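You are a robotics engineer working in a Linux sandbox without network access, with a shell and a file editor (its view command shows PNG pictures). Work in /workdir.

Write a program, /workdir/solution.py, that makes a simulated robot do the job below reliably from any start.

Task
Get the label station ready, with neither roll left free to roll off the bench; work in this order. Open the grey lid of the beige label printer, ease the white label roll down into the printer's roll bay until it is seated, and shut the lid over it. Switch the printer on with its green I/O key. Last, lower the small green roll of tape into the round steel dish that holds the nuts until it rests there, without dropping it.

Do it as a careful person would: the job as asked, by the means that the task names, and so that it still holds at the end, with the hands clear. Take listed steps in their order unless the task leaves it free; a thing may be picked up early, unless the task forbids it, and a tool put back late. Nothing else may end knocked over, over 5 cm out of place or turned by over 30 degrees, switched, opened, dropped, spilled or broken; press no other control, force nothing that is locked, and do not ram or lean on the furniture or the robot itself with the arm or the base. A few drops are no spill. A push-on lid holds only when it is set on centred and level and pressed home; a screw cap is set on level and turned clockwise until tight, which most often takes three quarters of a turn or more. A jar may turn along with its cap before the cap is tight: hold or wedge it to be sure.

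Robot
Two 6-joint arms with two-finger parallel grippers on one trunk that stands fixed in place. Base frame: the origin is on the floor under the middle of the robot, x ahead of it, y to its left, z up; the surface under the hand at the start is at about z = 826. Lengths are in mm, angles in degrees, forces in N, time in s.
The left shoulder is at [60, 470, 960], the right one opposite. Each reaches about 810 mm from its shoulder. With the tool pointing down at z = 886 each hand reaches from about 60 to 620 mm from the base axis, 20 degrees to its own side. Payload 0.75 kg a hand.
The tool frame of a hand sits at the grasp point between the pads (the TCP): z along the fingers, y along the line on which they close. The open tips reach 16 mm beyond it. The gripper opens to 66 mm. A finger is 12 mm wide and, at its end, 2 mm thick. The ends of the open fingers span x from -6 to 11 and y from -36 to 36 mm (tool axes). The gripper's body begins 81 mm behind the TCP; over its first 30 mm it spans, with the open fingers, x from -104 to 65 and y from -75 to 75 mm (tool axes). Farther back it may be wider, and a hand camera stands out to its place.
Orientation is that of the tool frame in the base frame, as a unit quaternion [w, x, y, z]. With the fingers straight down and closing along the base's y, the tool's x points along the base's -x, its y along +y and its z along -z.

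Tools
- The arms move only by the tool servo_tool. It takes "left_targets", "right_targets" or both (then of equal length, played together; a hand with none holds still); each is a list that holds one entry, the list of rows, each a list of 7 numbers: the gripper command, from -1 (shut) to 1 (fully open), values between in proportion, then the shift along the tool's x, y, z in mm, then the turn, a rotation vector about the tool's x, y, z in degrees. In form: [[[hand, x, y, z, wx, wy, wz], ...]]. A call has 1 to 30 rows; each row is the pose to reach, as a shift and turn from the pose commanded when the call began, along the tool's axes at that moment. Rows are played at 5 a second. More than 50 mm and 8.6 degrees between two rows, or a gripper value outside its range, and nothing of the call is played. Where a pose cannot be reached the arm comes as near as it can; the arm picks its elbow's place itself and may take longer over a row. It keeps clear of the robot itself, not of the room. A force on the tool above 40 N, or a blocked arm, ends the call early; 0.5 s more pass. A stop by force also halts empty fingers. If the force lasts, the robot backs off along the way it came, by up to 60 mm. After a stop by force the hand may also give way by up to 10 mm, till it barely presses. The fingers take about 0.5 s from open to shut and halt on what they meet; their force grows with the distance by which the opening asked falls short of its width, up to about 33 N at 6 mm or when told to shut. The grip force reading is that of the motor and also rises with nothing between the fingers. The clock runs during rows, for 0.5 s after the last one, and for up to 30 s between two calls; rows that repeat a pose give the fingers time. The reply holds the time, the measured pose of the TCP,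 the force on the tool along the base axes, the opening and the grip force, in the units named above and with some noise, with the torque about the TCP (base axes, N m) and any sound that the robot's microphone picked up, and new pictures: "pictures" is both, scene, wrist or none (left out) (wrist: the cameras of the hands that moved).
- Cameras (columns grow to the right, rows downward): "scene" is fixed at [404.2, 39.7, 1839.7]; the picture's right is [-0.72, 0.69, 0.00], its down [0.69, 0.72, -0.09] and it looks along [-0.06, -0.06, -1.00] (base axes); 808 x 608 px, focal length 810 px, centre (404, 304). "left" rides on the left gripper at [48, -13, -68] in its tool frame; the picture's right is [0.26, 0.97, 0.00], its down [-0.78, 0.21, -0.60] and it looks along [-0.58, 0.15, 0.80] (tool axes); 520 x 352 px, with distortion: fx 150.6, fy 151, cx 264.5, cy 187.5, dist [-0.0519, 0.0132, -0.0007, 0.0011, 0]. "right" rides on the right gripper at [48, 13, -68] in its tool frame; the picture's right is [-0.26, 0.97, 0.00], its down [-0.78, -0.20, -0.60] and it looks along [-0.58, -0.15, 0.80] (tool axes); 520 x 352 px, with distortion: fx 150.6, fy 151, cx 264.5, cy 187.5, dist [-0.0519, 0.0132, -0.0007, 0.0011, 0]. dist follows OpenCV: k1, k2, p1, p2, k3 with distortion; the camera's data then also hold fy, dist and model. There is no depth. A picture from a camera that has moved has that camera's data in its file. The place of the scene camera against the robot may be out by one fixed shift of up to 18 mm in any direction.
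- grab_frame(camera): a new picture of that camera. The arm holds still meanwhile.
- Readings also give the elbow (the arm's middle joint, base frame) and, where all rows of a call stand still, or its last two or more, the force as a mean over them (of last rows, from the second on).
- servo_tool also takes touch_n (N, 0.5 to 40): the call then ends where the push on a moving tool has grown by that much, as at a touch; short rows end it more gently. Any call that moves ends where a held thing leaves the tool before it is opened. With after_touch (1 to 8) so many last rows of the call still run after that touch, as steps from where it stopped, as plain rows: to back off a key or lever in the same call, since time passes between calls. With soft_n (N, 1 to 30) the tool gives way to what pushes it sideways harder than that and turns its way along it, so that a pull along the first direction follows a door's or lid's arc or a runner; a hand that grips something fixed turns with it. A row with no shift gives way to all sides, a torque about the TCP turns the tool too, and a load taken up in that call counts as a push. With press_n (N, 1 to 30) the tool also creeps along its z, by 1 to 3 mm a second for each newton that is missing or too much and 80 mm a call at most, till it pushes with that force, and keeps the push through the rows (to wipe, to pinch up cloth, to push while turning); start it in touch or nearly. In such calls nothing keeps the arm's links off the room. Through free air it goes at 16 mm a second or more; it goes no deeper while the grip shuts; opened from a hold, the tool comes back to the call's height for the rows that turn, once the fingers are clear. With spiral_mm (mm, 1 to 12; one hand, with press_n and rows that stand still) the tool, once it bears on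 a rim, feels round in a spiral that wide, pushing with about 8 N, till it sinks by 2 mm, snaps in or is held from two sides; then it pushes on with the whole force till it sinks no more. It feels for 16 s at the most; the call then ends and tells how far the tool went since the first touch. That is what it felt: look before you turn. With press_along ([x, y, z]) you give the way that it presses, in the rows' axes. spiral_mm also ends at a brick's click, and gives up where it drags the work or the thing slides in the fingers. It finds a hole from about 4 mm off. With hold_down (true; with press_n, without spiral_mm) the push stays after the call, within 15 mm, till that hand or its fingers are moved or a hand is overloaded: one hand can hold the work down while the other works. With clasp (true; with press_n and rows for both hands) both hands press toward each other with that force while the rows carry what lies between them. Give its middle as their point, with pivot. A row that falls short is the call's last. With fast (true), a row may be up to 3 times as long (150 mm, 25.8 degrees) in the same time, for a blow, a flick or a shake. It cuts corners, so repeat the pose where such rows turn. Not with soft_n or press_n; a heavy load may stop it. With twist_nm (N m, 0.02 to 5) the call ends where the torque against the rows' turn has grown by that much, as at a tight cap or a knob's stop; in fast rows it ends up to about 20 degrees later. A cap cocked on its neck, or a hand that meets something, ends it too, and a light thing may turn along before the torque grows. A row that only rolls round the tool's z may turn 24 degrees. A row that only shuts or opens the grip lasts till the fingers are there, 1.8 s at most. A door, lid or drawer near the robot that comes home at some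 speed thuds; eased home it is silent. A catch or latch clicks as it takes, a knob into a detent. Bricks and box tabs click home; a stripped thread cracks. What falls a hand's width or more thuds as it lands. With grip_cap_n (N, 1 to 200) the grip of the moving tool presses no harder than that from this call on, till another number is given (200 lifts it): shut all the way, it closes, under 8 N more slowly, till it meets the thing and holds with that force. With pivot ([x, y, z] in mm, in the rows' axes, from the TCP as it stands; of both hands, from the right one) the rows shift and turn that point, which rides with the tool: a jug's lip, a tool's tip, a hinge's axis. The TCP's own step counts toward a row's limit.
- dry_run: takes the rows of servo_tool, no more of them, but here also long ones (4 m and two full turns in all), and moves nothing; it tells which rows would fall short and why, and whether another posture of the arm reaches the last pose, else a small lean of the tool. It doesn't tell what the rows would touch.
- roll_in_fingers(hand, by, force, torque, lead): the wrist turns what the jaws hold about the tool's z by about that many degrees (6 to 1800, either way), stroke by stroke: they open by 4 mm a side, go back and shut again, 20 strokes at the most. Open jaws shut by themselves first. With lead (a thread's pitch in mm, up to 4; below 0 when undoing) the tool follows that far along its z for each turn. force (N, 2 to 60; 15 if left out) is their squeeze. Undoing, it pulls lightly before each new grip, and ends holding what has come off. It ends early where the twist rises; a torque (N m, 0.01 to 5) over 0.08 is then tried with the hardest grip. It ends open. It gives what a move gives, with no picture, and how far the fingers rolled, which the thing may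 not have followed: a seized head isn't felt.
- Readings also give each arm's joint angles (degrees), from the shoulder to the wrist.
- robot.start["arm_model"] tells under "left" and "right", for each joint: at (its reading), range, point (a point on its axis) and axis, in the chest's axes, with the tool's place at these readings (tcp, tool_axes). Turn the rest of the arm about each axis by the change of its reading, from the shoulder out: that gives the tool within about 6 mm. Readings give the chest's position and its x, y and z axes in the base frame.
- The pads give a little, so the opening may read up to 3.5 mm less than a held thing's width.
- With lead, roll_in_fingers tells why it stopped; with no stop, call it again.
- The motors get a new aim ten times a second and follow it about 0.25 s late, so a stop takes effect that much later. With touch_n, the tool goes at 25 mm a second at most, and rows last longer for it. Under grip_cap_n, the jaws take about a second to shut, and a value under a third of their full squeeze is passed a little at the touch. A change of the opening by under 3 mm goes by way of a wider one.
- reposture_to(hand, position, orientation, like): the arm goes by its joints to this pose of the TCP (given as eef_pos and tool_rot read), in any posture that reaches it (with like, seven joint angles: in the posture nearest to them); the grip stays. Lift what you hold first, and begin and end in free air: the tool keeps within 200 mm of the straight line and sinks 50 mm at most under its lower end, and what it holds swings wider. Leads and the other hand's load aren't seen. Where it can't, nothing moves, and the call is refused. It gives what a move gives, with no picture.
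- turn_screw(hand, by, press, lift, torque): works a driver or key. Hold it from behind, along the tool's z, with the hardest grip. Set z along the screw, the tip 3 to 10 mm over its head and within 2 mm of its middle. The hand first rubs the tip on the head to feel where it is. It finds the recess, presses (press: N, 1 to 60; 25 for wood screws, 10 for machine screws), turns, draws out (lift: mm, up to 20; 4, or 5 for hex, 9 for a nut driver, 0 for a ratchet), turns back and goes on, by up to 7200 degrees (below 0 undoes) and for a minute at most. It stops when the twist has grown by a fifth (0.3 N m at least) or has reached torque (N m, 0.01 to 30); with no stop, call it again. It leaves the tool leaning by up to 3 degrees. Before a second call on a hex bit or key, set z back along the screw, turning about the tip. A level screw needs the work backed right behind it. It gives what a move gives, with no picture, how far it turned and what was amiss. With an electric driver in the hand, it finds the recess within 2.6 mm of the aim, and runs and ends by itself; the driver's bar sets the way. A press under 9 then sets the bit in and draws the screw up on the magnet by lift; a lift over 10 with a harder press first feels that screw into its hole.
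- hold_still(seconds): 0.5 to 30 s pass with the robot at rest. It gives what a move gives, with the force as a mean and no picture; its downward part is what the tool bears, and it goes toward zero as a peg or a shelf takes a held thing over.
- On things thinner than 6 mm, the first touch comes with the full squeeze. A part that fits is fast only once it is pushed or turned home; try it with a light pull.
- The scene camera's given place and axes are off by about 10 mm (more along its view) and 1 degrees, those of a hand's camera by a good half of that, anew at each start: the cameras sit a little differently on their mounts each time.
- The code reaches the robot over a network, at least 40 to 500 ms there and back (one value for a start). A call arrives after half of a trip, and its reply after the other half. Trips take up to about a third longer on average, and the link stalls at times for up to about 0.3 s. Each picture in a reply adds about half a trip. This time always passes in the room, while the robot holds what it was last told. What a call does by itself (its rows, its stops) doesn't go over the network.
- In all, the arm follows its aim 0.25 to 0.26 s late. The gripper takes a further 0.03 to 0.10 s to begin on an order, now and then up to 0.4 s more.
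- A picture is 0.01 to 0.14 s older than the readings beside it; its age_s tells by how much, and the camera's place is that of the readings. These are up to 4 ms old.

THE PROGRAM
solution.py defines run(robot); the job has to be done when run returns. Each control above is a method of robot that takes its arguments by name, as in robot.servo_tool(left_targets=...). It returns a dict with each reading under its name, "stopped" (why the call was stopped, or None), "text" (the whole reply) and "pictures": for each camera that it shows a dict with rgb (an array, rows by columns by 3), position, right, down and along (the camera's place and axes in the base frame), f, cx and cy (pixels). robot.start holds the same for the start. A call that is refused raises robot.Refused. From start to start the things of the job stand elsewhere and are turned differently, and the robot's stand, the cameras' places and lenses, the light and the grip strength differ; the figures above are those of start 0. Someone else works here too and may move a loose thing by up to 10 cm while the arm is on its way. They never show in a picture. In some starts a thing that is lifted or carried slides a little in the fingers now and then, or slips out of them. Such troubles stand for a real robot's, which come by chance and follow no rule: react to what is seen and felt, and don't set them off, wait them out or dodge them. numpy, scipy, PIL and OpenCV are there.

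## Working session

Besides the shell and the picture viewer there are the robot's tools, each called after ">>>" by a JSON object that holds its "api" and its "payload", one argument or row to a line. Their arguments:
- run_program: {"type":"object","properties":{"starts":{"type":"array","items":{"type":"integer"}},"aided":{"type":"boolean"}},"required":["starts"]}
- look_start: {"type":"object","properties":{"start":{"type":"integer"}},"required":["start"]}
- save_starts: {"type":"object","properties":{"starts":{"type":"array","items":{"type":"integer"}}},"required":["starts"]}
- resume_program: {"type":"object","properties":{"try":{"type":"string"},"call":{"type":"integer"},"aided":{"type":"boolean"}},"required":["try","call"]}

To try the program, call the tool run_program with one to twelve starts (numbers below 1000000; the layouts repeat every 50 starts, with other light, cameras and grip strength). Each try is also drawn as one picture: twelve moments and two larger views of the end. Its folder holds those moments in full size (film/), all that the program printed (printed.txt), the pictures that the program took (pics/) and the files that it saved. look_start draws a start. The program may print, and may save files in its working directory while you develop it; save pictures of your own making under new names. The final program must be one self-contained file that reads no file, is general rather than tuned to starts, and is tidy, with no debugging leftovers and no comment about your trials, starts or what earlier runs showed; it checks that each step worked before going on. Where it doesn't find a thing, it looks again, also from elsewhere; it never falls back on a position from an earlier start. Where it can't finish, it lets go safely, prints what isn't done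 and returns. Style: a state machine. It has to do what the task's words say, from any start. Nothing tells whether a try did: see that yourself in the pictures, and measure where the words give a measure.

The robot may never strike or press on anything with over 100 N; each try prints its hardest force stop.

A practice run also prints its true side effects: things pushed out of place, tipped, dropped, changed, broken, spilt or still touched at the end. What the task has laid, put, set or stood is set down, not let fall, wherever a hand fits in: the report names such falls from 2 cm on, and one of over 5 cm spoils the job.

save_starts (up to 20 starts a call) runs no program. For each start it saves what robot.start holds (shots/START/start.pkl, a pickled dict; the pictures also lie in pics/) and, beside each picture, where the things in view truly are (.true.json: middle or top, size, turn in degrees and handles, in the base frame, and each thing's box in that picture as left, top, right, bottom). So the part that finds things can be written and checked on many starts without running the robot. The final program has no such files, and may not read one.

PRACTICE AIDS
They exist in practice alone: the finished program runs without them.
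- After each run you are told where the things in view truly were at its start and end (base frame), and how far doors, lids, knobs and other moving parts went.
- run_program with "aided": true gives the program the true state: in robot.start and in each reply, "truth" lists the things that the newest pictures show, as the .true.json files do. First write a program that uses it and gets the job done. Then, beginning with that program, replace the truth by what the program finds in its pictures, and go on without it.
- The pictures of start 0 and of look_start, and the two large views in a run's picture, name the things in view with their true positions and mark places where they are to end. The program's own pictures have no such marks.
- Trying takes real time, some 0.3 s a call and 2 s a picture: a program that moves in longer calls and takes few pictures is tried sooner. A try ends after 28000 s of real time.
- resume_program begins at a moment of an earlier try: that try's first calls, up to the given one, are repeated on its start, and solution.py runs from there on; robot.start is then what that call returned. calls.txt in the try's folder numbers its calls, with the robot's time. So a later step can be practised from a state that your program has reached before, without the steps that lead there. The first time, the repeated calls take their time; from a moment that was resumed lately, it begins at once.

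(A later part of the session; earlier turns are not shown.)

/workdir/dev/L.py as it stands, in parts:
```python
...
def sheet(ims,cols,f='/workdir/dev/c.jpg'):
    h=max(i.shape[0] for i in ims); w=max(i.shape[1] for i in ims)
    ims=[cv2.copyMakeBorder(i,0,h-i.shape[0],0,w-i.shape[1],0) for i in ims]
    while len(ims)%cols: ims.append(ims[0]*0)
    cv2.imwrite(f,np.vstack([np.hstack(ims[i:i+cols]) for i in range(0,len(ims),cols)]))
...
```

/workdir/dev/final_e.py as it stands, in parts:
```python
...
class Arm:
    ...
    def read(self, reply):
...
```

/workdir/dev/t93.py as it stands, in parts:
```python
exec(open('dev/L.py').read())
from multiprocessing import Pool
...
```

```bash
cd /workdir && cat src/80_job.py src/90_run.py
```

```text
# ---------------------------------------------------------------- the job

LID_OPEN, LID_ENOUGH, LID_PRESSED, LID_NUDGED = 94.0, 85.0, -3.0, 4.0
VISITS, REVIEWS, REPEATS, SETBACKS = 12, 50, 5, 3
STEPS = ("open the lid", "seat the label roll", "shut the lid", "switch the printer on", "lay the tape in the dish")


class Job:
    """The state machine. Each state is a method that returns the next one; after each step, review
    looks at the bench and finds from what it sees which step is due."""

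    def __init__(self, robot):
        self.robot, self.world = robot, World()
        self.left, self.right = self.arms = [Arm(robot, name) for name in ("left", "right")]
        self.eyes = Eyes(robot, self.arms, self.world)
        self.done = 0
        self.calibrated = self.lid_checked = self.loaded = self.powered = False
        # While a thing is carried: by which arm, its pose in the tool frame, the way to put it back
        # where it came from, and the state that sets it down.
        self.carrier = self.held = self.way_back = self.onward = None
        self.setbacks, self.missed = 0, set()

    def run(self):
        state, visits, troubles = self.find_station, Counter(), Counter()
        while state:
            visits[state] += 1
            worn_out = visits[state] > (REVIEWS if state in (self.review, self.recover) else VISITS)
            if worn_out or max(troubles.values(), default=0) > REPEATS:
                state = self.give_up
            try:
                state = state()
            except (Trouble, self.robot.Refused) as trouble:
                print(f"{state.__name__}: {trouble}")
                troubles[state, str(trouble)] += 1
                state = self.recover

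    # ------------------------------------------------ looking

    def overview(self):
        """Parks the arms and notes where the scene camera has the loose things."""
        world = self.world
        for arm in self.arms:
            arm.park(world.shapes())
        view = self.eyes.scene()
        if world.printer:
            world.printer = printer_from_above(view, world.printer, world.lid_angle)
        else:
            seen = self.eyes.find("printer", lambda v: find_printer(v, world.lid_angle), view)
            world.printer = levelled(seen, PANEL_Z)
        world.dish, world.tape = find_dish(view) or world.dish, find_tape(view)
        world.roll = None if self.loaded else find_roll(view, world.printer)
        return view

    def doubt(self, name):
        """The first time that a thing does not show where it was, any load is put back and it is looked
        for again; from then on the work goes ahead."""
        if name not in self.missed:
            self.missed.add(name)
            self.setbacks = SETBACKS
            raise Trouble(f"the {name} is not where it was")

    def confirm(self, name, seen, known):
        """The pose in which a hand has seen a thing, or else the known one."""
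        if not seen:
            self.doubt(name)
        return seen or known

    def printer_in(self, view):
        world = self.world
        return self.confirm("printer", printer_near(view, world.printer, world.lid_angle), world.printer)

    def find_station(self):
        self.overview()
        self.eyes.calibrate()
        self.calibrated = True
        return self.review

    def review(self):
        world, find, view = self.world, self.eyes.find, self.overview()
        if not (self.lid_checked or lid_as_known(view, world.printer, world.lid_angle)):
            return self.check_lid
        self.lid_checked = False
        if not self.loaded:
            self.done = int(world.lid_angle >= LID_ENOUGH)
            if not self.done:
                return self.open_lid
            if bay_filled(view, world.printer):
                world.roll = None
                return self.check_bay
            world.roll = world.roll or find("label roll", lambda v: find_roll(v, world.printer), view)
            return self.fetch_roll
        self.done = 2
        if world.lid_angle > LID_SHUT:
            return self.shut_lid
        self.done = 3
        if not (self.powered or display_lit(view, world.printer)):
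            return self.switch_on
        self.done = 4
        world.dish = find("dish", find_dish, view)
        if not tape_in_dish(view, world.dish):
            world.tape = world.tape or find("tape", find_tape, view)
            return self.fetch_tape
        print("The label station is ready.")
        return None

    # ------------------------------------------------ the lid

    def check_lid(self):
        """Looks at the lid from close by, keeping clear of wherever it may stand. One that has fallen
        does not count as latched."""
        world, arm, views = self.world, self.left, []
        shapes = world.shapes() + [Drum(world.printer @ Pose(HINGE, turn([90, 0, 0])), LID_REACH, 65)]
        arm.park(world.shapes())
        arm.grip(WIDE, wait=1)
        for joints in islice(vantage_points(arm, world.printer([30, 0, 70]), shapes), 3):
            arm.travel(joints, shapes)
            views.append(arm.look())
        angles = np.arange(0, LID_STOP, 1.5)
        seen = angles[lid_shares(views, world.printer, angles).argmax()]
        if abs(seen - world.lid_angle) > 6:
            world.lid_angle = max(seen, LID_SHUT + 1)
        self.lid_checked = True
        return self.review

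    def swing_lid(self, end):
        """Brings the spread fingers round the lid's tab, sees that it is between them, and leads it along its arc."""
        world, arm = self.world, self.left
        joints, style = plan_lid(world, arm, end)
        arm.grip(round_tab(world.printer, world.lid_angle, style, STAND_OFF)[1], wait=1)
        arm.travel(joints, world.shapes())
        view = arm.look()
        printer = self.printer_in(view)
        start, _ = lid_near(view, printer, world.lid_angle)
        stand_off, at_tab = (round_tab(printer, start, style, off)[0] for off in (STAND_OFF, 0))
        arm.go(stand_off, at_tab, pace=8)
        arm.settle(at_tab)
        world.lid_angle, _ = lid_near(arm.look(), printer, start)
        if abs(world.lid_angle - start) > LID_NUDGED:
            self.doubt("lid")
        clicks = arm.clicks
        arm.work(lid_arc(printer, world.lid_angle, end, style), pace=12)
        arm.work([round_tab(printer, max(end, 0), style, off) for off in (0, STAND_OFF)], pace=12)
        latched = end < 0 and arm.clicks > clicks
        world.lid_angle, sure = (0, True) if latched else lid_near(arm.look(), printer, max(end - 2, 0))
        return self.review if sure else self.check_lid

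    def open_lid(self):
        return self.swing_lid(LID_OPEN)

    def shut_lid(self):
        return self.swing_lid(LID_PRESSED)

    # ------------------------------------------------ carrying

    def close_in(self, arm, known, see, way):
        """Brings the hand up to a thing along the first three stops of its way in, with a look at each.
        Returns where the thing was last seen, and whether the hand has got there."""
        for stage in range(3):
            arm.go(way(known)[stage], pace=12)
            seen = see(arm.look(), known)
            if not seen or differ(seen, known, 8, 10):
                print("A thing is not where it was; looking again.")
                arm.go(way(known)[0], pace=12, free=False)
                return seen, False
            known = seen
        arm.settle(way(known)[2][0])
        return known, True

    def lift(self, arm, gaps, way_back):
        """Shuts the fingers and lifts the thing a little. gaps is the range that tells of a proper hold."""
        arm.grip(SHUT)
        if not gaps[0] < arm.gap < gaps[1]:
            arm.opening = arm.gap
            arm.work(way_back, pace=6)
            raise Trouble("the fingers did not take hold")
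        raised = arm.pose.shifted(25 * UP)
        self.carrier, self.way_back, self.setbacks = arm, (arm.solve(raised, arm.joints), way_back), 0
        arm.load, arm.heavy = np.array([[*self.held.p, 45]]), self.onward != self.set_tape
        arm.go(raised, pace=8, free=False)

    def see_load(self, model, *args):
        """Checks that the load is still held, and sees how; returns the view with the load masked."""
        arm = self.carrier
        if not arm.holding:
            raise Trouble("the load has slipped out of the fingers")
        view = arm.look()
        self.held = held_near(arm, view, self.held, model, *args)
        return view

    def let_go(self, path, pace):
        arm = self.carrier
        arm.opening = arm.gap - 4
        arm.load = NO_LOAD
        arm.work(path, pace)

    # ------------------------------------------------ the label roll

    def fetch_roll(self):
        world = self.world
        try:
            joints, (arm, roll, dip) = plan_pinch(world, self.arms, world.roll)
        except Trouble:
            return self.shove_roll
        (self.right if arm is self.left else self.left).park(world.shapes())
        arm.grip(WIDE, wait=1)
        arm.travel(joints, world.shapes())
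        roll, there = self.close_in(arm, roll, roll_near, lambda pose: into_core(arm, pose, dip))
        world.roll = roll
        if not there:
            return self.fetch_roll if roll else self.review
        entry = into_core(arm, roll, dip)
        arm.go(*entry[3:], pace=5, free=False)
        closing = closing_on_wall(arm, roll, dip)
        arm.work(closing, pace=5)
        self.held, self.onward = pinched_roll(arm), self.seat_roll if arm is self.left else self.lay_roll
        self.lift(arm, (PINCH_GAP - 6, PINCH_GAP + 5), (entry + closing)[::-1])
        world.roll = None
        self.see_load(roll_edges, ANY)
        return self.onward

    def shove_roll(self):
        """Pushes the roll a little way along the bench, out of a spot where no hand can pinch it."""
        world = self.world
        for arm in self.arms:
            arm.park(world.shapes())
        joints, (arm, *push) = plan_shove(world, self.arms)
        arm.grip(SHUT, wait=1)
        arm.travel(joints, world.shapes())
        roll, there = self.close_in(arm, world.roll, roll_near, lambda pose: shoving(pose, *push))
        if there:
            arm.work(shoving(roll, *push)[3:], pace=4)
        return self.review

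    def lay_roll(self):
        """Lays the held roll on the bench, turned so that the left hand can take it."""
        world, arm = self.world, self.carrier
        joints, (roll, dip) = plan_handover(world, arm, self.held, self.left)
        arm.travel(joints, world.shapes())
        self.see_load(roll_edges, ANY)
        path = laying_down(arm, self.held, roll, dip)
        arm.go(path[0][0], path[1][0], pace=6, free=False)
        world.roll = roll
        self.let_go(path[1:], pace=5)
        return self.review

    def seat_roll(self):
        world, arm = self.world, self.left
        arm.travel(plan_bay(world, arm, self.held), world.shapes())
        view = self.see_load(roll_edges, ANY)
        view.hide(Drum(arm.pose @ self.held @ LYING, ROLL_RADIUS, ROLL_HALF).corners(), 3)
        printer = self.printer_in(view)
        deepest = into_bay(arm, self.held)
        over = printer @ deepest.shifted(50 * UP)
        arm.go(over, pace=10)
        arm.settle(over)
        arm.go(printer @ deepest, pace=5, free=False)
        if differ(arm.pose, printer @ deepest, 9):
            raise Trouble("the label roll does not go down into the bay")
        path = [(printer @ pose, gap) for pose, gap in letting_down(arm, deepest)[1:]]
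        self.let_go(path + [(path[-1][0].shifted(printer.R @ vec(0, 20, 40)), WIDE)], pace=4)
        return self.check_bay

    def check_bay(self):
        world, arm, views = self.world, self.left, []
        for joints in islice(vantage_points(arm, world.printer([BAY_X, 0, 0]), world.shapes()), 4):
            arm.travel(joints, world.shapes())
            view = arm.look()
            view.pose = world.printer @ self.printer_in(view).inv() @ view.pose
            views.append(view)
            roll = find_roll_in_bay(views, world.printer) if len(views) > 1 else None
            if roll:
                self.loaded = roll.p[2] < SEATED.p[2] + 4.5 and tilt_of(roll) < 7.5 and abs(roll.R[0, 0]) < 0.3
                if self.loaded:
                    break
                print("The label roll is not seated.")
                world.roll = world.printer @ roll
                return self.fetch_roll if tilt_of(roll) > 25 else self.press_roll
        return self.review

    def press_roll(self):
        """Presses down the high end of a roll that has stuck on its way into the bay."""
        world, arm = self.world, self.left
        top = high_end_first(world.roll)([10 - ROLL_HALF, 0, ROLL_RADIUS])
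        depth = np.clip(top[2] - world.printer(SEATED.p)[2] - ROLL_RADIUS + 3, 3, 20)
        joints, axes = plan_press(world, arm, top)
        arm.grip(SHUT, wait=1)
        arm.travel(joints, world.shapes())
        over, close, touching = (pose for pose, _ in onto_point(top, axes))
        arm.go(close, touching.shifted(-depth * UP), close, over, pace=5, free=False)
        return self.check_bay

    # ------------------------------------------------ the power key

    def switch_on(self):
        world, arm = self.world, self.left
        joints, axes = plan_press(world, arm, world.printer(POWER_KEY))
        arm.grip(SHUT, wait=1)
        arm.travel(joints, world.shapes())
        view = arm.look()
        printer = self.printer_in(view)
        self.powered = display_lit(view, printer)
        if self.powered:
            return self.review
        over, close, touching = (pose for pose, _ in onto_point(printer(POWER_KEY), axes))
        arm.go(close, pace=8)
        arm.settle(close, within=1)
        clicks = arm.clicks
        for depth in (2, 4, 7, 10):
            if arm.clicks == clicks:
                arm.go(touching.shifted(-depth * UP), pace=4, free=False)
        arm.go(close, over, pace=8, free=False)
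        self.powered = display_lit(arm.look(), printer)
        return self.review

    # ------------------------------------------------ the tape

    def fetch_tape(self):
        world = self.world
        joints, (arm, axes, hand) = plan_tape(world, self.arms)
        arm.grip(TAPE_WIDE, wait=1)
        arm.travel(joints, world.shapes())
        tape, there = self.close_in(arm, world.tape, tape_near, lambda pose: onto_tape(pose, axes, hand))
        world.tape = tape
        if not there:
            return self.fetch_tape if tape else self.review
        path = onto_tape(tape, axes, hand)
        arm.work(path[3:], pace=5)
        self.held, self.onward = arm.pose.inv() @ tape, self.set_tape
        self.lift(arm, (TAPE_GAP - 7, TAPE_GAP + 3), path[::-1])
        world.tape = None
        self.see_load(tape_edges)
        return self.onward

    def set_tape(self):
        world, arm = self.world, self.carrier
        joints, yaw = plan_dish(world, arm, self.held)
        arm.travel(joints, world.shapes())
        view = self.see_load(tape_edges)
        view.hide(Drum(arm.pose @ self.held, TAPE_RADIUS, TAPE_HALF).corners(), 3)
        world.dish = self.confirm("dish", dish_near(view, world.dish), world.dish)
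        resting = Pose(world.dish(RESTING_TAPE), rot_z(yaw)) @ self.held.inv()
        arm.go(resting.shifted(10 * UP), pace=10)
        arm.settle(resting.shifted(10 * UP))
        arm.go(resting.shifted(-2 * UP), pace=4, free=False)
        clear = resting.shifted(1.5 * np.sign(self.held.p[1]) * resting.R[:, 1])
        self.let_go([(clear.shifted(rise * UP), TAPE_GAP + 10) for rise in (0, 20, 60)], pace=5)
        return self.review

    # ------------------------------------------------ when something goes wrong

    def draw_back(self, arm):
        """Takes an empty hand back the way that it points, and up, if it is close to anything."""
        arm.load = NO_LOAD
        for step in (-40 * arm.pose.R[:, 2] + 10 * UP, 40 * UP):
            if arm.clearance(arm.joints, arm.gap, self.world.shapes()) < 20:
                with suppress(Trouble, self.robot.Refused):
                    arm.follow(arm.pose.shifted(step), pace=8, free=False)

    def recover(self):
        for arm in self.arms:
            arm.read(self.robot.hold_still(seconds=0.5))
            if arm.holding:
                if arm.clearance(arm.joints, arm.gap, self.world.shapes(), arm.load) < 10:
                    arm.follow(arm.pose.shifted(40 * UP), pace=8, free=False)
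                self.setbacks += 1
                return self.onward if self.setbacks < SETBACKS else self.put_back
            self.draw_back(arm)
        return self.review if self.calibrated else self.find_station

    def put_back(self):
        """Sets the load down where it was taken from."""
        arm, (joints, path) = self.carrier, self.way_back
        arm.travel(joints, self.world.shapes())
        arm.follow(path[0][0], pace=6, free=False)
        self.let_go(path, pace=5)
        return self.review

    def give_up(self):
        for arm in self.arms:
            with suppress(Trouble, self.robot.Refused):
                if arm.holding:
                    self.put_back()
                self.draw_back(arm)
                arm.park(self.world.shapes())
        print("Not done: " + "; ".join(STEPS[self.done:]) + ".")


def run(robot):
    Job(robot).run()
```

```bash
cd /workdir && sed -n 45,112p runs/051_start4017/calls.txt | cut -c1-200; cat src/70_eyes.py
```

```text
45 155.3 s servo_tool
46 155.6 s grab_frame
47 157.9 s hold_still
48 160.2 s servo_tool
49 162.2 s servo_tool
50 163.4 s hold_still
51 164.8 s reposture_to
52 166.7 s reposture_to
53 168.5 s reposture_to
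54 170.4 s reposture_to
55 170.7 s grab_frame
56 183.1 s servo_tool
57 185.2 s reposture_to
58 185.5 s grab_frame
59 188.9 s reposture_to
60 189.2 s grab_frame
61 196.1 s reposture_to
62 196.4 s grab_frame
63 204.6 s reposture_to
64 206.4 s reposture_to
65 208.3 s reposture_to
66 210.1 s reposture_to
67 212.2 s reposture_to
68 212.5 s grab_frame
69 226.0 s servo_tool
70 228.2 s reposture_to
71 230.1 s reposture_to
72 232.0 s reposture_to
73 233.4 s reposture_to
74 233.7 s grab_frame
75 238.5 s servo_tool
76 238.8 s grab_frame
77 247.0 s servo_tool
78 248.5 s servo_tool
79 250.5 s servo_tool
80 250.8 s grab_frame
81 253.4 s reposture_to
82 255.3 s reposture_to
83 257.0 s reposture_to
84 258.7 s reposture_to
85 260.8 s reposture_to
86 261.0 s grab_frame
87 273.2 s servo_tool
88 277.3 s reposture_to
89 278.3 s servo_tool
90 278.6 s grab_frame
91 280.2 s servo_tool
92 280.4 s grab_frame
93 282.2 s servo_tool
94 282.5 s grab_frame
95 285.6 s servo_tool
96 288.8 s servo_tool
97 290.2 s servo_tool
98 292.0 s servo_tool
99 292.3 s grab_frame
100 296.4 s servo_tool
101 297.9 s reposture_to
102 298.9 s servo_tool
103 303.7 s servo_tool
104 304.0 s grab_frame
105 306.7 s servo_tool
106 313.6 s servo_tool
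107 315.7 s servo_tool
108 318.9 s reposture_to
109 319.2 s grab_frame
110 331.8 s servo_tool
111 334.6 s reposture_to
112 336.1 s reposture_to


# ---------------------------------------------------------------- looking about

LOOKOUTS = (vec(300, 60, 1120), vec(280, 260, 1100))
SIDES = 5


class Eyes:
    """Takes pictures, and finds the things in them."""

    def __init__(self, robot, arms, world):
        self.robot, self.arms, self.world = robot, arms, world
        self.scene_correction, self.passed_over = Pose(), 0

    def scene(self):
        view = View(self.robot.grab_frame(camera="scene")["pictures"]["scene"])
        view.pose = self.scene_correction @ view.pose
        return view

    def views(self, first):
        """A view of the scene camera, a new one, and then the hands' views from over the bench."""
        yield first
        yield self.scene()
        for arm in self.arms:
            for place in LOOKOUTS:
                lookout = Pose(place * vec(1, -arm.side, 1), pointing(25 * arm.side, 70))
                arm.travel(arm.solve(lookout, arm.home), self.world.shapes())
                view = arm.look()
                arm.park(self.world.shapes())
                yield view

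    def find(self, name, finder, first):
        for view in self.views(first):
            pose = finder(view)
            if pose:
                return pose
        raise Trouble(f"the {name} is not to be seen")

    def look_round(self, arm, first):
        """Pictures of the printer from several sides, each with the joints' readings."""
        world, shots = self.world, []
        arm.grip(WIDE, wait=1)
        for joints in islice(vantage_points(arm, world.printer([10, 0, 0]), world.shapes()), first, first + SIDES):
            arm.travel(joints, world.shapes())
            shots.append((arm.picture(), arm.readings))
        arm.park(world.shapes())
        return shots

    def match(self, shots):
        """Finds the joints' offsets and the printer's pose with which each hand's pictures agree."""
        world = self.world
        guess = printer = levelled(world.printer, PANEL_Z)
        for arm in self.arms:
            arm.calibrate([picture for picture, _ in shots[arm]])
        for span, pitch, share in ((48, 4, 0.72), (15, 3, 0.66), (3, 3, 0.66)):
            sightings = []
            for arm in self.arms:
                for picture, readings in shots[arm]:
                    target = seen_from(arm.view(picture, readings), printer_edges, world.lid_angle)
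                    fit = search_fit([target], printer, (span,) * 3, near(printer, max(span, 10), 4), pitch)
                    if fit.good(60, share) and (span > 3 or not differ(fit.pose, printer, 6)):
                        sightings.append((arm, readings, arm.pose_at(readings).inv() @ fit.pose, fit.firmness))
            printer = calibrate_arms(self.arms, sightings, guess)
        if min(sum(arm is sighting[0] for sighting in sightings) for arm in self.arms) < 3:
            raise Trouble("the hands' cameras do not agree on the printer")
        world.printer = printer

    def calibrate(self):
        """Each hand looks at the printer; that tells where it, the hands and the cameras truly are.
        A further try looks from other sides."""
        world, first = self.world, self.passed_over
        self.passed_over += 2
        self.match({arm: self.look_round(arm, first) for arm in self.arms})
        view = self.scene()
        seen = find_printer(view, world.lid_angle) or best_of(
            [fit_standing(view, world.printer, 48, printer_edges, world.lid_angle, rise=36)], 40, 0.55)
        if not seen:
            raise Trouble("the scene camera does not make out the printer")
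        self.scene_correction = world.printer @ seen.inv() @ self.scene_correction


def printer_from_above(view, known, lid_angle):
    """The printer's pose in the scene camera's view; the known one unless it has been moved."""
    in_place = best_of([fit_standing(view, known, 6, printer_edges, lid_angle, rise=1)], 40, 0.7)
    seen = along_sight(view, in_place or find_printer(view, lid_angle) or known, known.p[2])
    return seen if differ(seen, known, 3, 1) else known


def printer_near(view, known, lid_angle):
    """The printer's pose as a hand's view has it: the known one if too little of it is in sight to tell,
    and None if it is not there."""
    fit = search_fit([seen_from(view, printer_edges, lid_angle)], known, (10, 10, 10), near(known, 2, 0.4), pitch=2)
    if fit.good(30, 0.5):
        return fit.pose
    return known if fit.tried < 80 else None


def lid_as_known(view, printer, known):
    """Whether the scene camera's view, which is coarse, roughly agrees with the lid's known angle."""
    angles = np.arange(12, LID_STOP, 2) if lid_raised(view, printer) else np.arange(0, 72, 2)
    scores = lid_scores(view, printer, angles)
    return np.abs(angles[scores > scores.max() - 0.1] - known).min() <= 8


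def lid_shares(views, printer, angles):
    """What share of the lid's outline fits the hand's views at each of these angles."""
    fits = [fit_edges([seen_from(view, lid_outline, angle) for view in views],
                      printer, near(printer, 2, 0.3), (5, 3, 2), 3) for angle in angles]
    return uniform_filter1d([fit.fitting / max(fit.tried, 30) for fit in fits], 3)


def lid_near(view, printer, expected):
    """The lid's angle in a hand's view, and whether it clearly shows about where it was expected."""
    angles = np.arange(max(expected - 20, 0), min(expected + 20, LID_STOP) + 1)
    shares = lid_shares([view], printer, angles)
    best = np.argmax(shares - 0.01 * np.abs(angles - expected))
    return angles[best], shares[best] > 0.52 and abs(angles[best] - expected) < 7


def roll_near(view, known):
    """The label roll near its known pose, with x the way that it was; None if it is not there."""
    if known.p[2] > BENCH_Z + ROLL_HALF + 10:
        fit = fit_edges([seen_from(view, roll_edges, ANY)], known, near(known, 1.5, 1))
        return fit.pose if fit.good(20, 0.3) else None
    roll = best_of([fit_standing(view, known, 6, roll_edges, swivel=3)], 25, 0.8)
    yaws = heading(known.R[:, 0]) + vec(0, 45, 90, 135)
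    roll = on_bench(roll or best_of(fit_roll(view, known.p, yaws, 24), 25, 0.55))
    if roll and upright(roll) and upright(known):
        return Pose(roll.p, known.R)
    return roll @ END_FOR_END if roll and roll.R[:, 0] @ known.R[:, 0] < 0 else roll


def tape_near(view, known):
    tape = best_of([fit_standing(view, known, 24, tape_edges, pitch=2, tries=6)], 25, 0.55)
    return tape and Pose(vec(*tape.p[:2], (tape.p[2] + BENCH_Z + TAPE_HALF) / 2))


def dish_near(view, known):
    dish = best_of([fit_standing(view, known, 16, dish_edges, rise=6, pitch=2, tries=6)], 16, 0.58)
    return dish and Pose(vec(*dish.p[:2], (dish.p[2] + known.p[2]) / 2))


def held_near(arm, view, held, model, *args):
    """Where a held thing now is in the tool frame."""
    known = arm.pose @ held
    guesses = [known] + [arm.pose @ Pose(R=rot_y(swing)) @ held for swing in (-20, 20)]
    target = seen_from(view, model, *args)
    fits = [search_fit([target], guess, (9, 9, 9), near(guess, 6, 8), tries=3) for guess in guesses]
    pose = best_of(fits[:1], 25, 0.8) or best_of(fits, 20, 0.5)
    return arm.pose.inv() @ pose if pose else held
```

```bash
cd /workdir && python - <<'E'
exec(open('dev/L.py').read())
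ims=[]
for n in ['059_left','061_left','076_left','078_left']:
    im=cv2.imread(f'runs/051_start4017/pics/{n}.png'); im=(255*(im/255.)**.7).astype(np.uint8); im=cv2.resize(im,None,fx=1.5,fy=1.5); cv2.putText(im,n,(5,16),0,.6,(0,255,255),2); ims.append(im)
sheet(ims,2)
E
sed -n 30,47p runs/051_start4017/calls.txt | cut -c1-200;  cat runs/051_start4017/pics/061_left.json
```

```text
30 79.3 s servo_tool
31 79.6 s grab_frame
32 81.5 s servo_tool
33 86.1 s reposture_to
34 86.4 s grab_frame
35 89.6 s reposture_to
36 119.8 s grab_frame
37 127.2 s grab_frame
38 141.5 s servo_tool
39 143.6 s reposture_to
40 145.6 s reposture_to
41 147.4 s reposture_to
42 148.8 s reposture_to
43 150.2 s reposture_to
44 150.6 s grab_frame
45 155.3 s servo_tool
46 155.6 s grab_frame
47 157.9 s hold_still
{"position": [316.2, 191.0, 956.2], "right": [0.2359, -0.2138, 0.9479], "down": [-0.9714, -0.0802, 0.2236], "along": [0.0282, -0.9736, -0.2266], "f": 150.6, "cx": 264.5, "cy": 187.5, "fy": 151.0, "dist": [-0.0519, 0.0132, -0.0007, 0.0011, 0], "model": "radial", "age_s": 0.031}
```

View /workdir/dev/c.jpg

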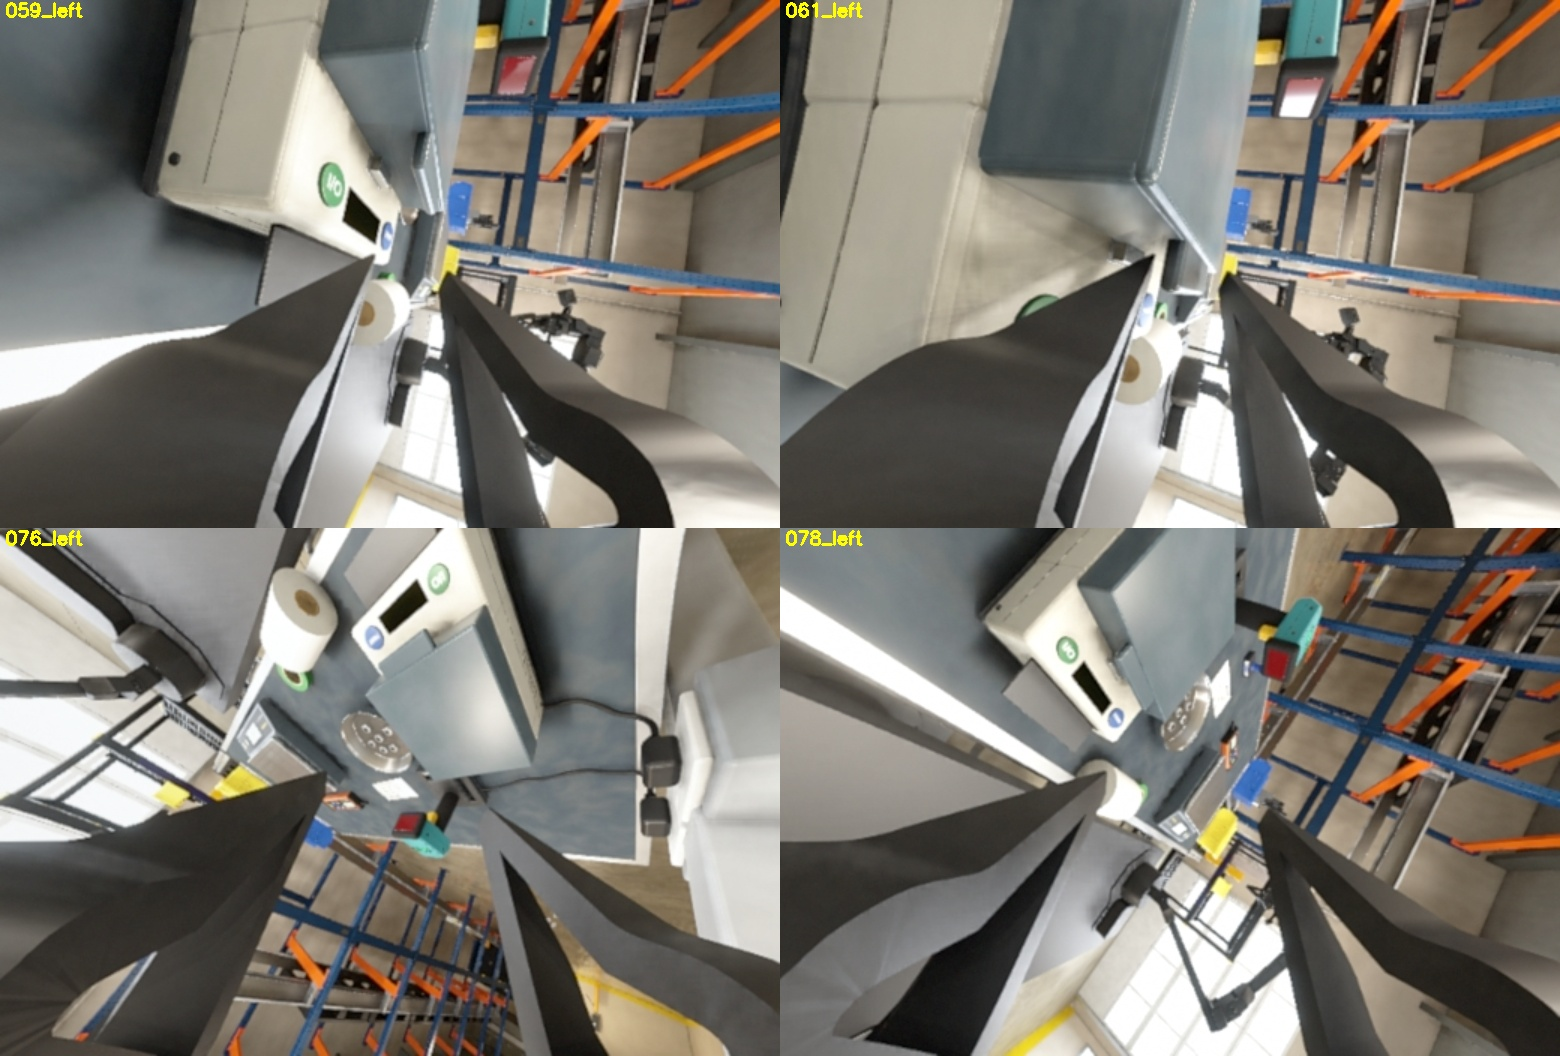

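```bash
cd /workdir && cat src/30_models.py | sed -n 1,200p; grep -n "def round_tab" -A32 src/60_paths.py
```

```text
# ---------------------------------------------------------------- shapes of the hand and the things (mm)

BENCH_Z = 826.0
LIGHT, DARK = 1.0, 0.0

TIP_X, TIP_Z, TOE_IN = 3.0, 15.5, 0.096
FINGER_FACE_LINES = [((-1.5, 15.5), (-24.2, -48.7), 24), ((-0.5, 15.5), (7.3, 15.5), 4),
                     ((10.8, 1.3), (19.0, -37.7), 8), ((0.5, -7.0), (-16.8, -56.2), 8),
                     ((3.2, -7.0), (11.0, -43.7), 8), ((11.0, -43.7), (19.8, -53.2), 4),
                     ((-16.0, -56.5), (18.0, -56.5), 8)]


def finger_edges(gap):
    edges = NO_EDGES
    for side in (-1, 1):
        for start, end, count in FINGER_FACE_LINES:
            ends = [(x, side * (gap / 2 + TOE_IN * (TIP_Z - z)), z) for x, z in (start, end)]
            edges += line(*ends, UP, count, ANY)
        edges += line((7.8, side * (gap / 2 + 3.2), TIP_Z), (14.9, side * (gap / 2 + 15.1), -15.7), UP, 18, ANY)
    return edges


def finger_hulls(gap):
    """Corner points of convex pieces that together cover the fingers, in the tool frame."""
    sections = [(TIP_Z, -1.5, 8.0, 3.2), (-16, -12.7, 15.5, 16), (-39, -21, 21, 24), (-46, -23.5, 27.5, 26),
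                (-53, -25.5, 29.5, 27), (-66, -24, 27, 28)]
    rings = [[[(x, side * (gap / 2 + y), z) for x in (far, near_x) for y in (TOE_IN * (TIP_Z - z), back)]
              for z, far, near_x, back in sections] for side in (-1, 1)]
    return [np.array(a + b) for finger in rings for a, b in zip(finger, finger[1:])]


def hand_spheres(side, gap):
    """Spheres (x, y, z, radius) that cover a hand, in its tool frame."""
    fingers = [(x, way * (gap / 2 + y), z, radius) for way in (-1, 1)
               for x, y, z, radius in ((3, 2, 11, 5), (2, 7, -5, 11), (1, 13, -28, 20), (2, 16, -55, 27))]
    rail = [(0, y, -92, 22) for y in (-57, -28, 0, 28, 57)]
    bracket = [(x, 0, -110, 30) for x in (-40, -68, -97)]
    motor = [(0, 0, z, 42) for z in (-130, -165, -200)]
    return np.array(fingers + rail + bracket + motor + [(48, 13 * side, -82, 30)], float)


class Block:
    """A box with rounded edges, LIGHT or DARK; a shade of None marks one that only hides things."""

    def __init__(self, x, y, z, shade=None, rounding=0.0, pose=Pose()):
        self.low, self.high = np.array([x, y, z], float).T
        self.shade, self.rounding, self.pose = shade, rounding, pose

    def hits(self, eye, rays):
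        """How far along each ray the box begins; infinite for a miss."""
        origin, rays = self.pose.inv()(eye), rays @ self.pose.R + 1e-9
        ends = np.array([(self.low - origin) / rays, (self.high - origin) / rays])
        enter, leave = ends.min(0).max(1), ends.max(0).min(1)
        return np.where((enter < leave) & (enter > 0), enter, np.inf)

    def distance(self, points):
        local = self.pose.inv()(points)
        return np.linalg.norm(np.maximum(np.maximum(self.low - local, local - self.high), 0), axis=-1)

    def outline(self, eye, pitch):
        """Its silhouette from this eye, with the outward side as the bright one; also the points
        of the unrounded box that belong to it."""
        eye, edges, sharp = self.pose.inv()(eye), NO_EDGES, [np.zeros((0, 3))]
        bounds, axes = np.array([self.low, self.high]), np.eye(3)
        facing = np.array([eye < self.low, eye > self.high])
        for along, (a, b) in enumerate(((1, 2), (0, 2), (0, 1))):
            count = int((self.high - self.low)[along] // pitch)
            for i, j in ((0, 0), (0, 1), (1, 0), (1, 1)):
                if count == 0 or facing[i, a] == facing[j, b]:
                    continue
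                ends = np.array([self.low + self.rounding, self.high - self.rounding])
                ends[:, a], ends[:, b] = bounds[i, a], bounds[j, b]
                corner = (2 * i - 1) * axes[a] + (2 * j - 1) * axes[b]
                out = unit(np.cross(axes[along], ends[0] - eye))
                out *= np.sign(out @ corner)
                sharp.append(line(*ends, out, count).points)
                edges += line(*(ends + self.rounding * (out - corner)), out, count)
        return edges.placed(self.pose), self.pose(np.vstack(sharp))


class Drum:
    """A cylinder round the z axis of a pose; hollow if it has a bore."""

    def __init__(self, pose, radius, half, bore=0.0):
        self.pose, self.radius, self.half, self.bore = pose, radius, half, bore

    def distance(self, points):
        local = self.pose.inv()(points)
        across = np.hypot(local[..., 0], local[..., 1])
        return np.hypot(across - across.clip(self.bore, self.radius), np.maximum(np.abs(local[..., 2]) - self.half, 0))

    def corners(self):
        return self.pose(np.vstack([ring(end * self.half * UP, self.radius, 1, 24).points for end in (-1, 1)]))


def unblocked(edges, eye, blocks):
    if not len(edges) or not blocks:
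        return edges
    reach = np.linalg.norm(edges.points - eye, axis=1)
    return edges[np.min([b.hits(eye, unit(edges.points - eye)) for b in blocks], 0) > reach - 3]


def block_edges(blocks, eye, pitch):
    """The visible silhouette edges of a group of blocks that part two different shades."""
    edges = NO_EDGES
    shades = np.array([np.nan if b.shade is None else b.shade for b in blocks] + [DARK])
    for block in blocks:
        if block.shade is None:
            continue
        outline, sharp = block.outline(eye, pitch)
        rays = unit(sharp + 0.3 * outline.bright - eye)
        depths = np.array([b.hits(eye, rays) for b in blocks] + [np.full(len(rays), 1e9)])
        beyond = shades[depths.argmin(0)] - block.shade
        keep = (depths.min(0) > np.linalg.norm(sharp - eye, axis=1) - 3) & (np.abs(beyond) == 1)
        edges += Edges(outline.points, outline.tangents, outline.bright * beyond[:, None])[keep]
    return edges


# The printer's frame lies midway between its two keys, level with their tops: x back, y left, z up.
PANEL_Z = 903.0
POWER_KEY, PRINT_KEY = vec(0, 40, 0), vec(0, -40, 0)
HINGE, LID_REACH, LID_SHUT, LID_STOP = vec(180, 0, 0), 168.0, 3.0, 105.0
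BAY_X, BAY_FLOOR = 103.0, -65.0
PRINTER_BODY, PRINTER_TRAY = ((-20, 180), (-65, 65), (-77, 0)), ((-56, 0), (-45, 45), (-77, -23))
BODY_BLOCKS = [Block((-20, 51), (-65, 65), (-69, -1), LIGHT, 6), Block((157, 180), (-65, 65), (-69, -1), LIGHT, 6),
               Block((51, 157), (47, 65), (-69, -1), LIGHT, 6), Block((51, 157), (-65, -47), (-69, -1), LIGHT, 6),
               Block((51, 157), (-47, 47), (-69, BAY_FLOOR), DARK),            # floor of the bay
               Block((-10, 6.8), (-25, 25), (-2, -0.7), DARK),                 # display
               Block((40, 49.7), (-43.7, 43.7), (-10, 0), DARK, 4.9),          # platen
               Block((-21, -19), (-45.5, 45.5), (-21.8, -16.4), DARK),         # label slot
               Block((-56, -20), (-45, 45), (-30, -23), None)]                 # tray


def lid_pose(angle):
    """Carries points of the shut lid to where they are at this opening."""
    return Pose(HINGE, rot_y(angle)) @ Pose(-HINGE)


def lid_blocks(angle):
    return [Block((32.5, 180), (-64, 64), (0.4, 41), DARK, 1, lid_pose(angle)),
            Block((16, 32.5), (-30, 30), (29, 35), DARK, 2, lid_pose(angle))]  # tab


def lid_outline(eye, angle):
    """The outline of the lid and its tab, against whatever lies behind them."""
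    blocks = lid_blocks(angle)
    edges = blocks[0].outline(eye, 5.0)[0] + blocks[1].outline(eye, 3.0)[0]
    return unblocked(Edges(edges.points, edges.tangents, edges.bright, ANY), eye, blocks + BODY_BLOCKS)


def printer_edges(eye, lid_angle):
    blocks = BODY_BLOCKS + lid_blocks(lid_angle)
    keys = ring(POWER_KEY, 9.1, 1, 16, vec(0.7, 0, 0.3)) + ring(PRINT_KEY, 11, 1, 16, vec(0.7, 0.3, 0))
    return block_edges(blocks, eye, 5.0) + (unblocked(keys, eye, blocks) if eye[2] > 5 else NO_EDGES)


# The label roll's frame lies in its middle, with x along its axis.
ROLL_RADIUS, ROLL_HALF, CORE_RING = 38.0, 40.0, 14.8
LYING, END_FOR_END = Pose(R=rot_y(90)), Pose(R=rot_z(180))


def tilt_of(roll):
    """The angle between the roll's axis and the level."""
    return np.degrees(np.arcsin(min(abs(roll.R[2, 0]), 1)))


def upright(roll):
    return tilt_of(roll) > 60


def high_end_first(roll):
    """The same roll with x leading down from its higher end, and z as far up as can be."""
    axis = roll.R[:, 0] * (-1 if roll.R[2, 0] > 0 else 1)
    return Pose(roll.p, rot_z(heading(axis)) @ rot_y(tilt_of(roll)))


def cylinder_edges(eye, radius, half, count, mix=GREY):
    """The silhouette of a cylinder round z that is brighter than what is round it."""
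    edges = NO_EDGES
    for end in (-1, 1):
        rim = ring(vec(0, 0, end * half), radius, 1, count)
        side_seen = np.sum((eye - rim.points) * rim.bright, 1) > 0
        inward = -rim.bright if end * eye[2] > half else -end * UP
        edges += Edges(rim.points, rim.tangents, inward, mix)[side_seen != (end * eye[2] > half)]
    off_axis = np.hypot(eye[0], eye[1])
    if off_axis > radius + 1:
        for side in (-1, 1):
            spoke = level(heading(eye) + side * np.degrees(np.arccos(radius / off_axis)))
            steps = max(int(count * half / (np.pi * radius)), 1)
            edges += line(radius * spoke - half * UP, radius * spoke + half * UP, -spoke, steps, mix)
    return edges


def roll_edges(eye, mix=GREY):
    eye = LYING.inv()(eye)
    edges = cylinder_edges(eye, ROLL_RADIUS, ROLL_HALF, 48, mix)
    if abs(eye[2]) - ROLL_HALF > 0.15 * np.linalg.norm(eye):
        edges += ring(vec(0, 0, np.sign(eye[2]) * ROLL_HALF), CORE_RING, 1, 20, vec(0, 0.3, 0.7))
29:def round_tab(printer, angle, style, off=0.0):
30-    """The left hand with a finger loosely on either side of the lid's tab, and its opening.
31-
32-    style tells by how much the hand swings out in the middle of the arc, and swings in and dips at its top;
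33-    off (0 to 1 and more) draws it away from the tab."""
34-    lid, share, (bulge, veer, dip) = printer @ lid_pose(angle), max(angle, 0) / LID_STOP, style
35-    z = printer.R @ pointing(-50 - bulge * np.sin(np.pi * share) + veer * share, 18 + dip * share)[:, 2]
36-    y = unit(np.cross(z, lid.R[:, 0]))
37-    pose = tool_at(lid([24, 6, 32]), np.column_stack([np.cross(y, z), y, z]))
38-    x, across, depth = (pose.inv()(lid(TAB_POINTS)) - vec(TIP_X, 0, TIP_Z)).T * vec(1, 1, -1)[:, None]
39-    across = across[(depth > 0) & (x < 7 + 0.21 * depth)]
40-    shift = y * (across.min() + across.max()) / 2 - 25 * off * (z + lid.R[:, 0])
41-    return pose.shifted(shift), min(np.ptp(across) + TAB_SLACK + 0.2 * angle * min(off, 1), WIDE)
42-
43-
44-def lid_arc(printer, start, end, style, pitch=3):
45-    return [round_tab(printer, angle, style) for angle in np.linspace(start, end, int(abs(end - start) / pitch) + 2)]
46-
47-
48-CORE_DEPTH, PAD_HEIGHT = 18.0, 7.2
49-
50-
51-def lower_tip_at(arm, point, axes, gap):
52-    return tool_at(point, axes, vec(TIP_X - 1, arm.side * gap / 2, TIP_Z)), gap
53-
54-
55-def into_core(arm, roll, dip):
56-    """From a stand-off to where the lower finger is in a lying roll's core and the upper one over it."""
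57-    axes = roll.R @ pointing(0, dip, -90 * arm.side)
58-    slope = np.radians(dip) - TOE_IN
59-    ahead, drop = CORE_DEPTH * np.cos(slope), CORE_DEPTH * np.sin(slope)
60-    mouth = max(drop - 7, 0)
61-    stops = [(-55, 70), (-40, 46), (-20, 4 + 2 * mouth), (0, mouth), (ahead, mouth - drop - 0.5)]
```

```bash
cd /workdir && cat src/20_view.py; cat src/00_head.py
```

```text
# ---------------------------------------------------------------- pictures and edge fitting

GREY = vec(1, 1, 1) / 3
ANY = vec(0, 0, 0)


class View:
    """A picture with its lens and the pose of its camera."""

    def __init__(self, picture, pose=None):
        self.rgb = np.ascontiguousarray(picture["rgb"][..., :3]).astype(np.float32)
        axes = np.array([picture["right"], picture["down"], picture["along"]], float).T
        self.pose = pose or Pose(picture["position"], Rotation.from_matrix(axes).as_matrix())
        self.focal = vec(picture["f"], picture.get("fy", picture["f"]))
        self.centre = vec(picture["cx"], picture["cy"]) - 0.5
        self.dist = np.array(picture.get("dist", np.zeros(5)), float)
        self.hidden = np.zeros(self.rgb.shape[:2], np.uint8)

    def project(self, points):
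        local = (np.asarray(points, float) - self.pose.p) @ self.pose.R
        depth = np.maximum(local[..., 2], 0.2 * np.linalg.norm(local, axis=-1) + 1e-9)
        x, y = local[..., 0] / depth, local[..., 1] / depth
        k1, k2, p1, p2, k3 = self.dist
        r = x * x + y * y
        gain = 1 + r * (k1 + r * (k2 + r * k3))
        bent = np.stack([x * gain + 2 * p1 * x * y + p2 * (r + 2 * x * x),
                         y * gain + 2 * p2 * x * y + p1 * (r + 2 * y * y)], -1)
        return bent * self.focal + self.centre

    def sample(self, pixels, image=None):
        pixels = np.clip(pixels, -50, 2000).astype(np.float32)
        image = self.rgb if image is None else image
        flat = pixels.reshape(-1, 2)
        grid = np.resize(flat, (-(-len(flat) // 512), 512, 2))
        values = cv2.remap(image, grid, None, cv2.INTER_LINEAR, borderMode=cv2.BORDER_REPLICATE)
        return values.reshape(-1, *image.shape[2:])[:len(flat)].reshape(pixels.shape[:-1] + image.shape[2:])

    def shows(self, pixels, margin=3):
        rows, cols = self.hidden.shape
        inside = np.all((pixels >= margin) & (pixels <= vec(cols, rows) - 1 - margin), -1)
        return inside & (self.sample(pixels, self.hidden) == 0)

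    def hide(self, corners, grow=0):
        """Marks what lies behind the convex hull of these points as not seen."""
        hull = cv2.convexHull(np.round(np.clip(self.project(corners), -3000, 3000)).astype(np.int32))
        cv2.fillConvexPoly(self.hidden, hull, 255)
        if grow:
            cv2.polylines(self.hidden, [hull], True, 255, 2 * grow)


class Edges:
    """Points on a thing's edges, each with its tangent, the way to its brighter side, and the
    mix of colours in which that side is brighter (ANY: whatever change of colour)."""

    def __init__(self, points, tangents, bright, mix=GREY):
        self.points = np.asarray(points, float).reshape(-1, 3)
        self.tangents, self.bright, self.mix = (
            np.broadcast_to(a, self.points.shape) for a in (tangents, bright, mix))

    def _parts(self):
        return self.points, self.tangents, self.bright, self.mix

    def __len__(self):
        return len(self.points)

    def __add__(self, other):
        return Edges(*(np.vstack(pair) for pair in zip(self._parts(), other._parts())))

    def __getitem__(self, chosen):
        return Edges(*(a[chosen] for a in self._parts()))

    def placed(self, pose):
        return Edges(pose(self.points), self.tangents @ pose.R.T, self.bright @ pose.R.T, self.mix)

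    def in_picture(self, view):
        """Pixels, and unit normals towards the brighter side."""
        pixels = view.project(self.points)
        along = unit(view.project(self.points + 0.2 * self.tangents) - pixels)
        normals = np.stack([-along[..., 1], along[..., 0]], -1)
        side = np.sum((view.project(self.points + 0.2 * self.bright) - pixels) * normals, -1)
        return pixels, normals * np.where(side < 0, -1, 1)[..., None]


NO_EDGES = Edges(np.zeros((0, 3)), 0, 0)


def line(start, end, bright, count, mix=GREY):
    start, end = np.asarray(start, float), np.asarray(end, float)
    share = (np.arange(count)[:, None] + 0.5) / count
    return Edges(start + share * (end - start), unit(end - start), np.asarray(bright, float), mix)


def ring(centre, radius, outward, count, mix=GREY):
    """A circle round the z axis; outward is 1 where the outside is the brighter side, else -1."""
    angle = np.arange(count) * 2 * np.pi / count
    spokes = np.stack([np.cos(angle), np.sin(angle), 0 * angle], -1)
    return Edges(centre + radius * spokes, np.cross(UP, spokes), outward * spokes, mix)


def contrast(change, mix):
    return np.where(mix.any(-1), np.sum(change * mix, -1), np.linalg.norm(change, axis=-1) / np.sqrt(3))


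def find_steps(view, pixels, normals, mix, reach):
    """Offset along each normal of the best step in brightness, and that step's height."""
    offsets = np.arange(-reach - 1.5, reach + 1.6, 0.5)
    along = np.stack([normals[:, 1], -normals[:, 0]], -1)[:, None]
    track = pixels[:, None] + offsets[:, None] * normals[:, None]
    profile = sum(view.sample(track + side * along) for side in (-1, 0, 1)) / 3
    steps, offsets = contrast(profile[:, 4:] - profile[:, :-4], mix[:, None]), offsets[2:-2]
    peak = (steps[:, 1:-1] >= steps[:, :-2]) & (steps[:, 1:-1] >= steps[:, 2:])
    merit = peak * np.sqrt(np.maximum(steps[:, 1:-1], 0)) * np.exp(-0.5 * (offsets[1:-1] / reach) ** 2)
    best, rows = merit.argmax(1) + 1, np.arange(len(pixels))
    before, top, after = (steps[rows, best + k] for k in (-1, 0, 1))
    fine = np.clip(0.25 * (after - before) / np.maximum(2 * top - before - after, 1e-3), -0.25, 0.25)
    return offsets[best] + fine, top * (merit.max(1) > 0)


class Fit:
    """A fitted pose, the numbers of edge points that fit and that were tried, and the normal matrix
    of the pictures alone, which tells how firmly they hold each of the six ways of nudging the pose."""

    def __init__(self, pose, fitting=0, tried=0, firmness=np.zeros((6, 6))):
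        self.pose, self.fitting, self.tried, self.firmness = pose, fitting, tried, firmness

    def good(self, points, share):
        return self.fitting >= max(points, share * self.tried)


def best_of(fits, points, share):
    """The pose of the best fit, if that is good."""
    fit = max(fits, key=lambda fit: fit.fitting / max(fit.tried, 2 * points), default=Fit(None))
    return fit.pose if fit.good(points, share) else None


def fit_edges(targets, pose, prior, reaches=(8, 5, 3, 2, 2), faint=5.0):
    """Moves a pose until its model edges lie on the pictures' edges.

    targets holds (view, function from a pose to its visible edges in its own frame); prior gives
    weighted residuals of a pose."""
    for reach in reaches:
        matches, tried = [], 0
        for view, model in targets:
            edges = model(pose)
            if not len(edges):
                continue
            pixels, normals = edges.placed(pose).in_picture(view)
            seen = view.shows(pixels)
            if not seen.any():
                continue
            offset, height = find_steps(view, pixels[seen], normals[seen], edges.mix[seen], reach)
            found = pixels[seen] + offset[:, None] * normals[seen]
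            trust = np.clip((height - faint) / (3 * faint), 0, 1) * view.shows(found)
            matches.append((view, edges.points[seen], found, normals[seen], trust))
            tried += int(seen.sum())
        if not matches:
            return Fit(pose)
        trust = np.concatenate([m[4] for m in matches])

        def misfit(trial):
            return np.concatenate([np.sum((v.project(trial(p)) - f) * n, -1) for v, p, f, n, _ in matches])

        for scale in np.geomspace(reach / 2, max(reach / 5, 0.5), 4):
            error, held = misfit(pose), prior(pose)
            weight = np.sqrt(trust) / (1 + (error / scale) ** 2) / max(scale, 0.8)
            trials = [pose.nudged(0.01 * axis) for axis in np.eye(6)]
            slope = np.array([np.r_[(misfit(t) - error) * weight, prior(t) - held] for t in trials]).T / 0.01
            step = np.linalg.solve(slope.T @ slope + 1e-4 * np.eye(6), -slope.T @ np.r_[error * weight, held])
            pose = pose.nudged(step)
    slope = slope[:len(trust)]
    return Fit(pose, int(np.sum((np.abs(misfit(pose)) < 1.0) & (trust > 0.1))), tried, slope.T @ slope)


def near(pose, mm, degrees):
    """A prior that holds a pose near this one."""
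    spread = np.r_[np.ones(3) * mm, np.ones(3) * degrees]
    return lambda trial: pose.step_to(trial) / spread


def best_shifts(targets, pose, shifts, blur, count=1):
    """The pose shifted so that its edges meet the most steps in the pictures, best first."""
    score = np.zeros(len(shifts))
    for view, model in targets:
        edges = model(pose).placed(pose)
        _, normals = edges.in_picture(view)
        smooth = cv2.GaussianBlur(view.rgb, (0, 0), blur / 2)
        for first in range(0, len(shifts), 500):
            pixels = view.project(edges.points + shifts[first:first + 500, None])
            step = view.sample(pixels + blur * normals, smooth) - view.sample(pixels - blur * normals, smooth)
            step = np.maximum(contrast(step, edges.mix), 0)
            score[first:first + 500] += np.sum(step / (step + 15) * view.shows(pixels), 1)
    chosen = []
    for _ in range(count):
        chosen.append(shifts[score.argmax()])
        score[np.linalg.norm(shifts - chosen[-1], axis=1) < 6] = -1
    return [pose.shifted(shift) for shift in chosen]


def lattice(spans, pitch):
    axes = [np.arange(-(span // pitch), span // pitch + 1) * pitch for span in spans]
    return np.stack(np.meshgrid(*axes), -1).reshape(-1, 3).astype(float)


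def search_fit(targets, guess, spans, prior, pitch=3, tries=5):
    """Searches round a guess, and fits from the likeliest places."""
    starts = best_shifts(targets, guess, lattice(spans, pitch), 2.5, tries)
    return max((fit_edges(targets, pose, prior, (6, 4, 3, 2, 2)) for pose in starts), key=lambda fit: fit.fitting)
"""Gets the label station ready: loads the label printer, switches it on, and lays the tape in the dish.

Things are found by fitting the edges of their shapes to the pictures. The printer also serves as the
target from which the arms and the cameras are calibrated. Both rolls are wider than the fingers open or
nearly so, and are taken by their wall, with one finger in the core. Job is the state machine.
"""

from collections import Counter
from contextlib import suppress
from itertools import groupby, islice, product

import cv2
import numpy as np
from scipy.ndimage import uniform_filter1d
from scipy.optimize import least_squares
from scipy.spatial.transform import Rotation
```

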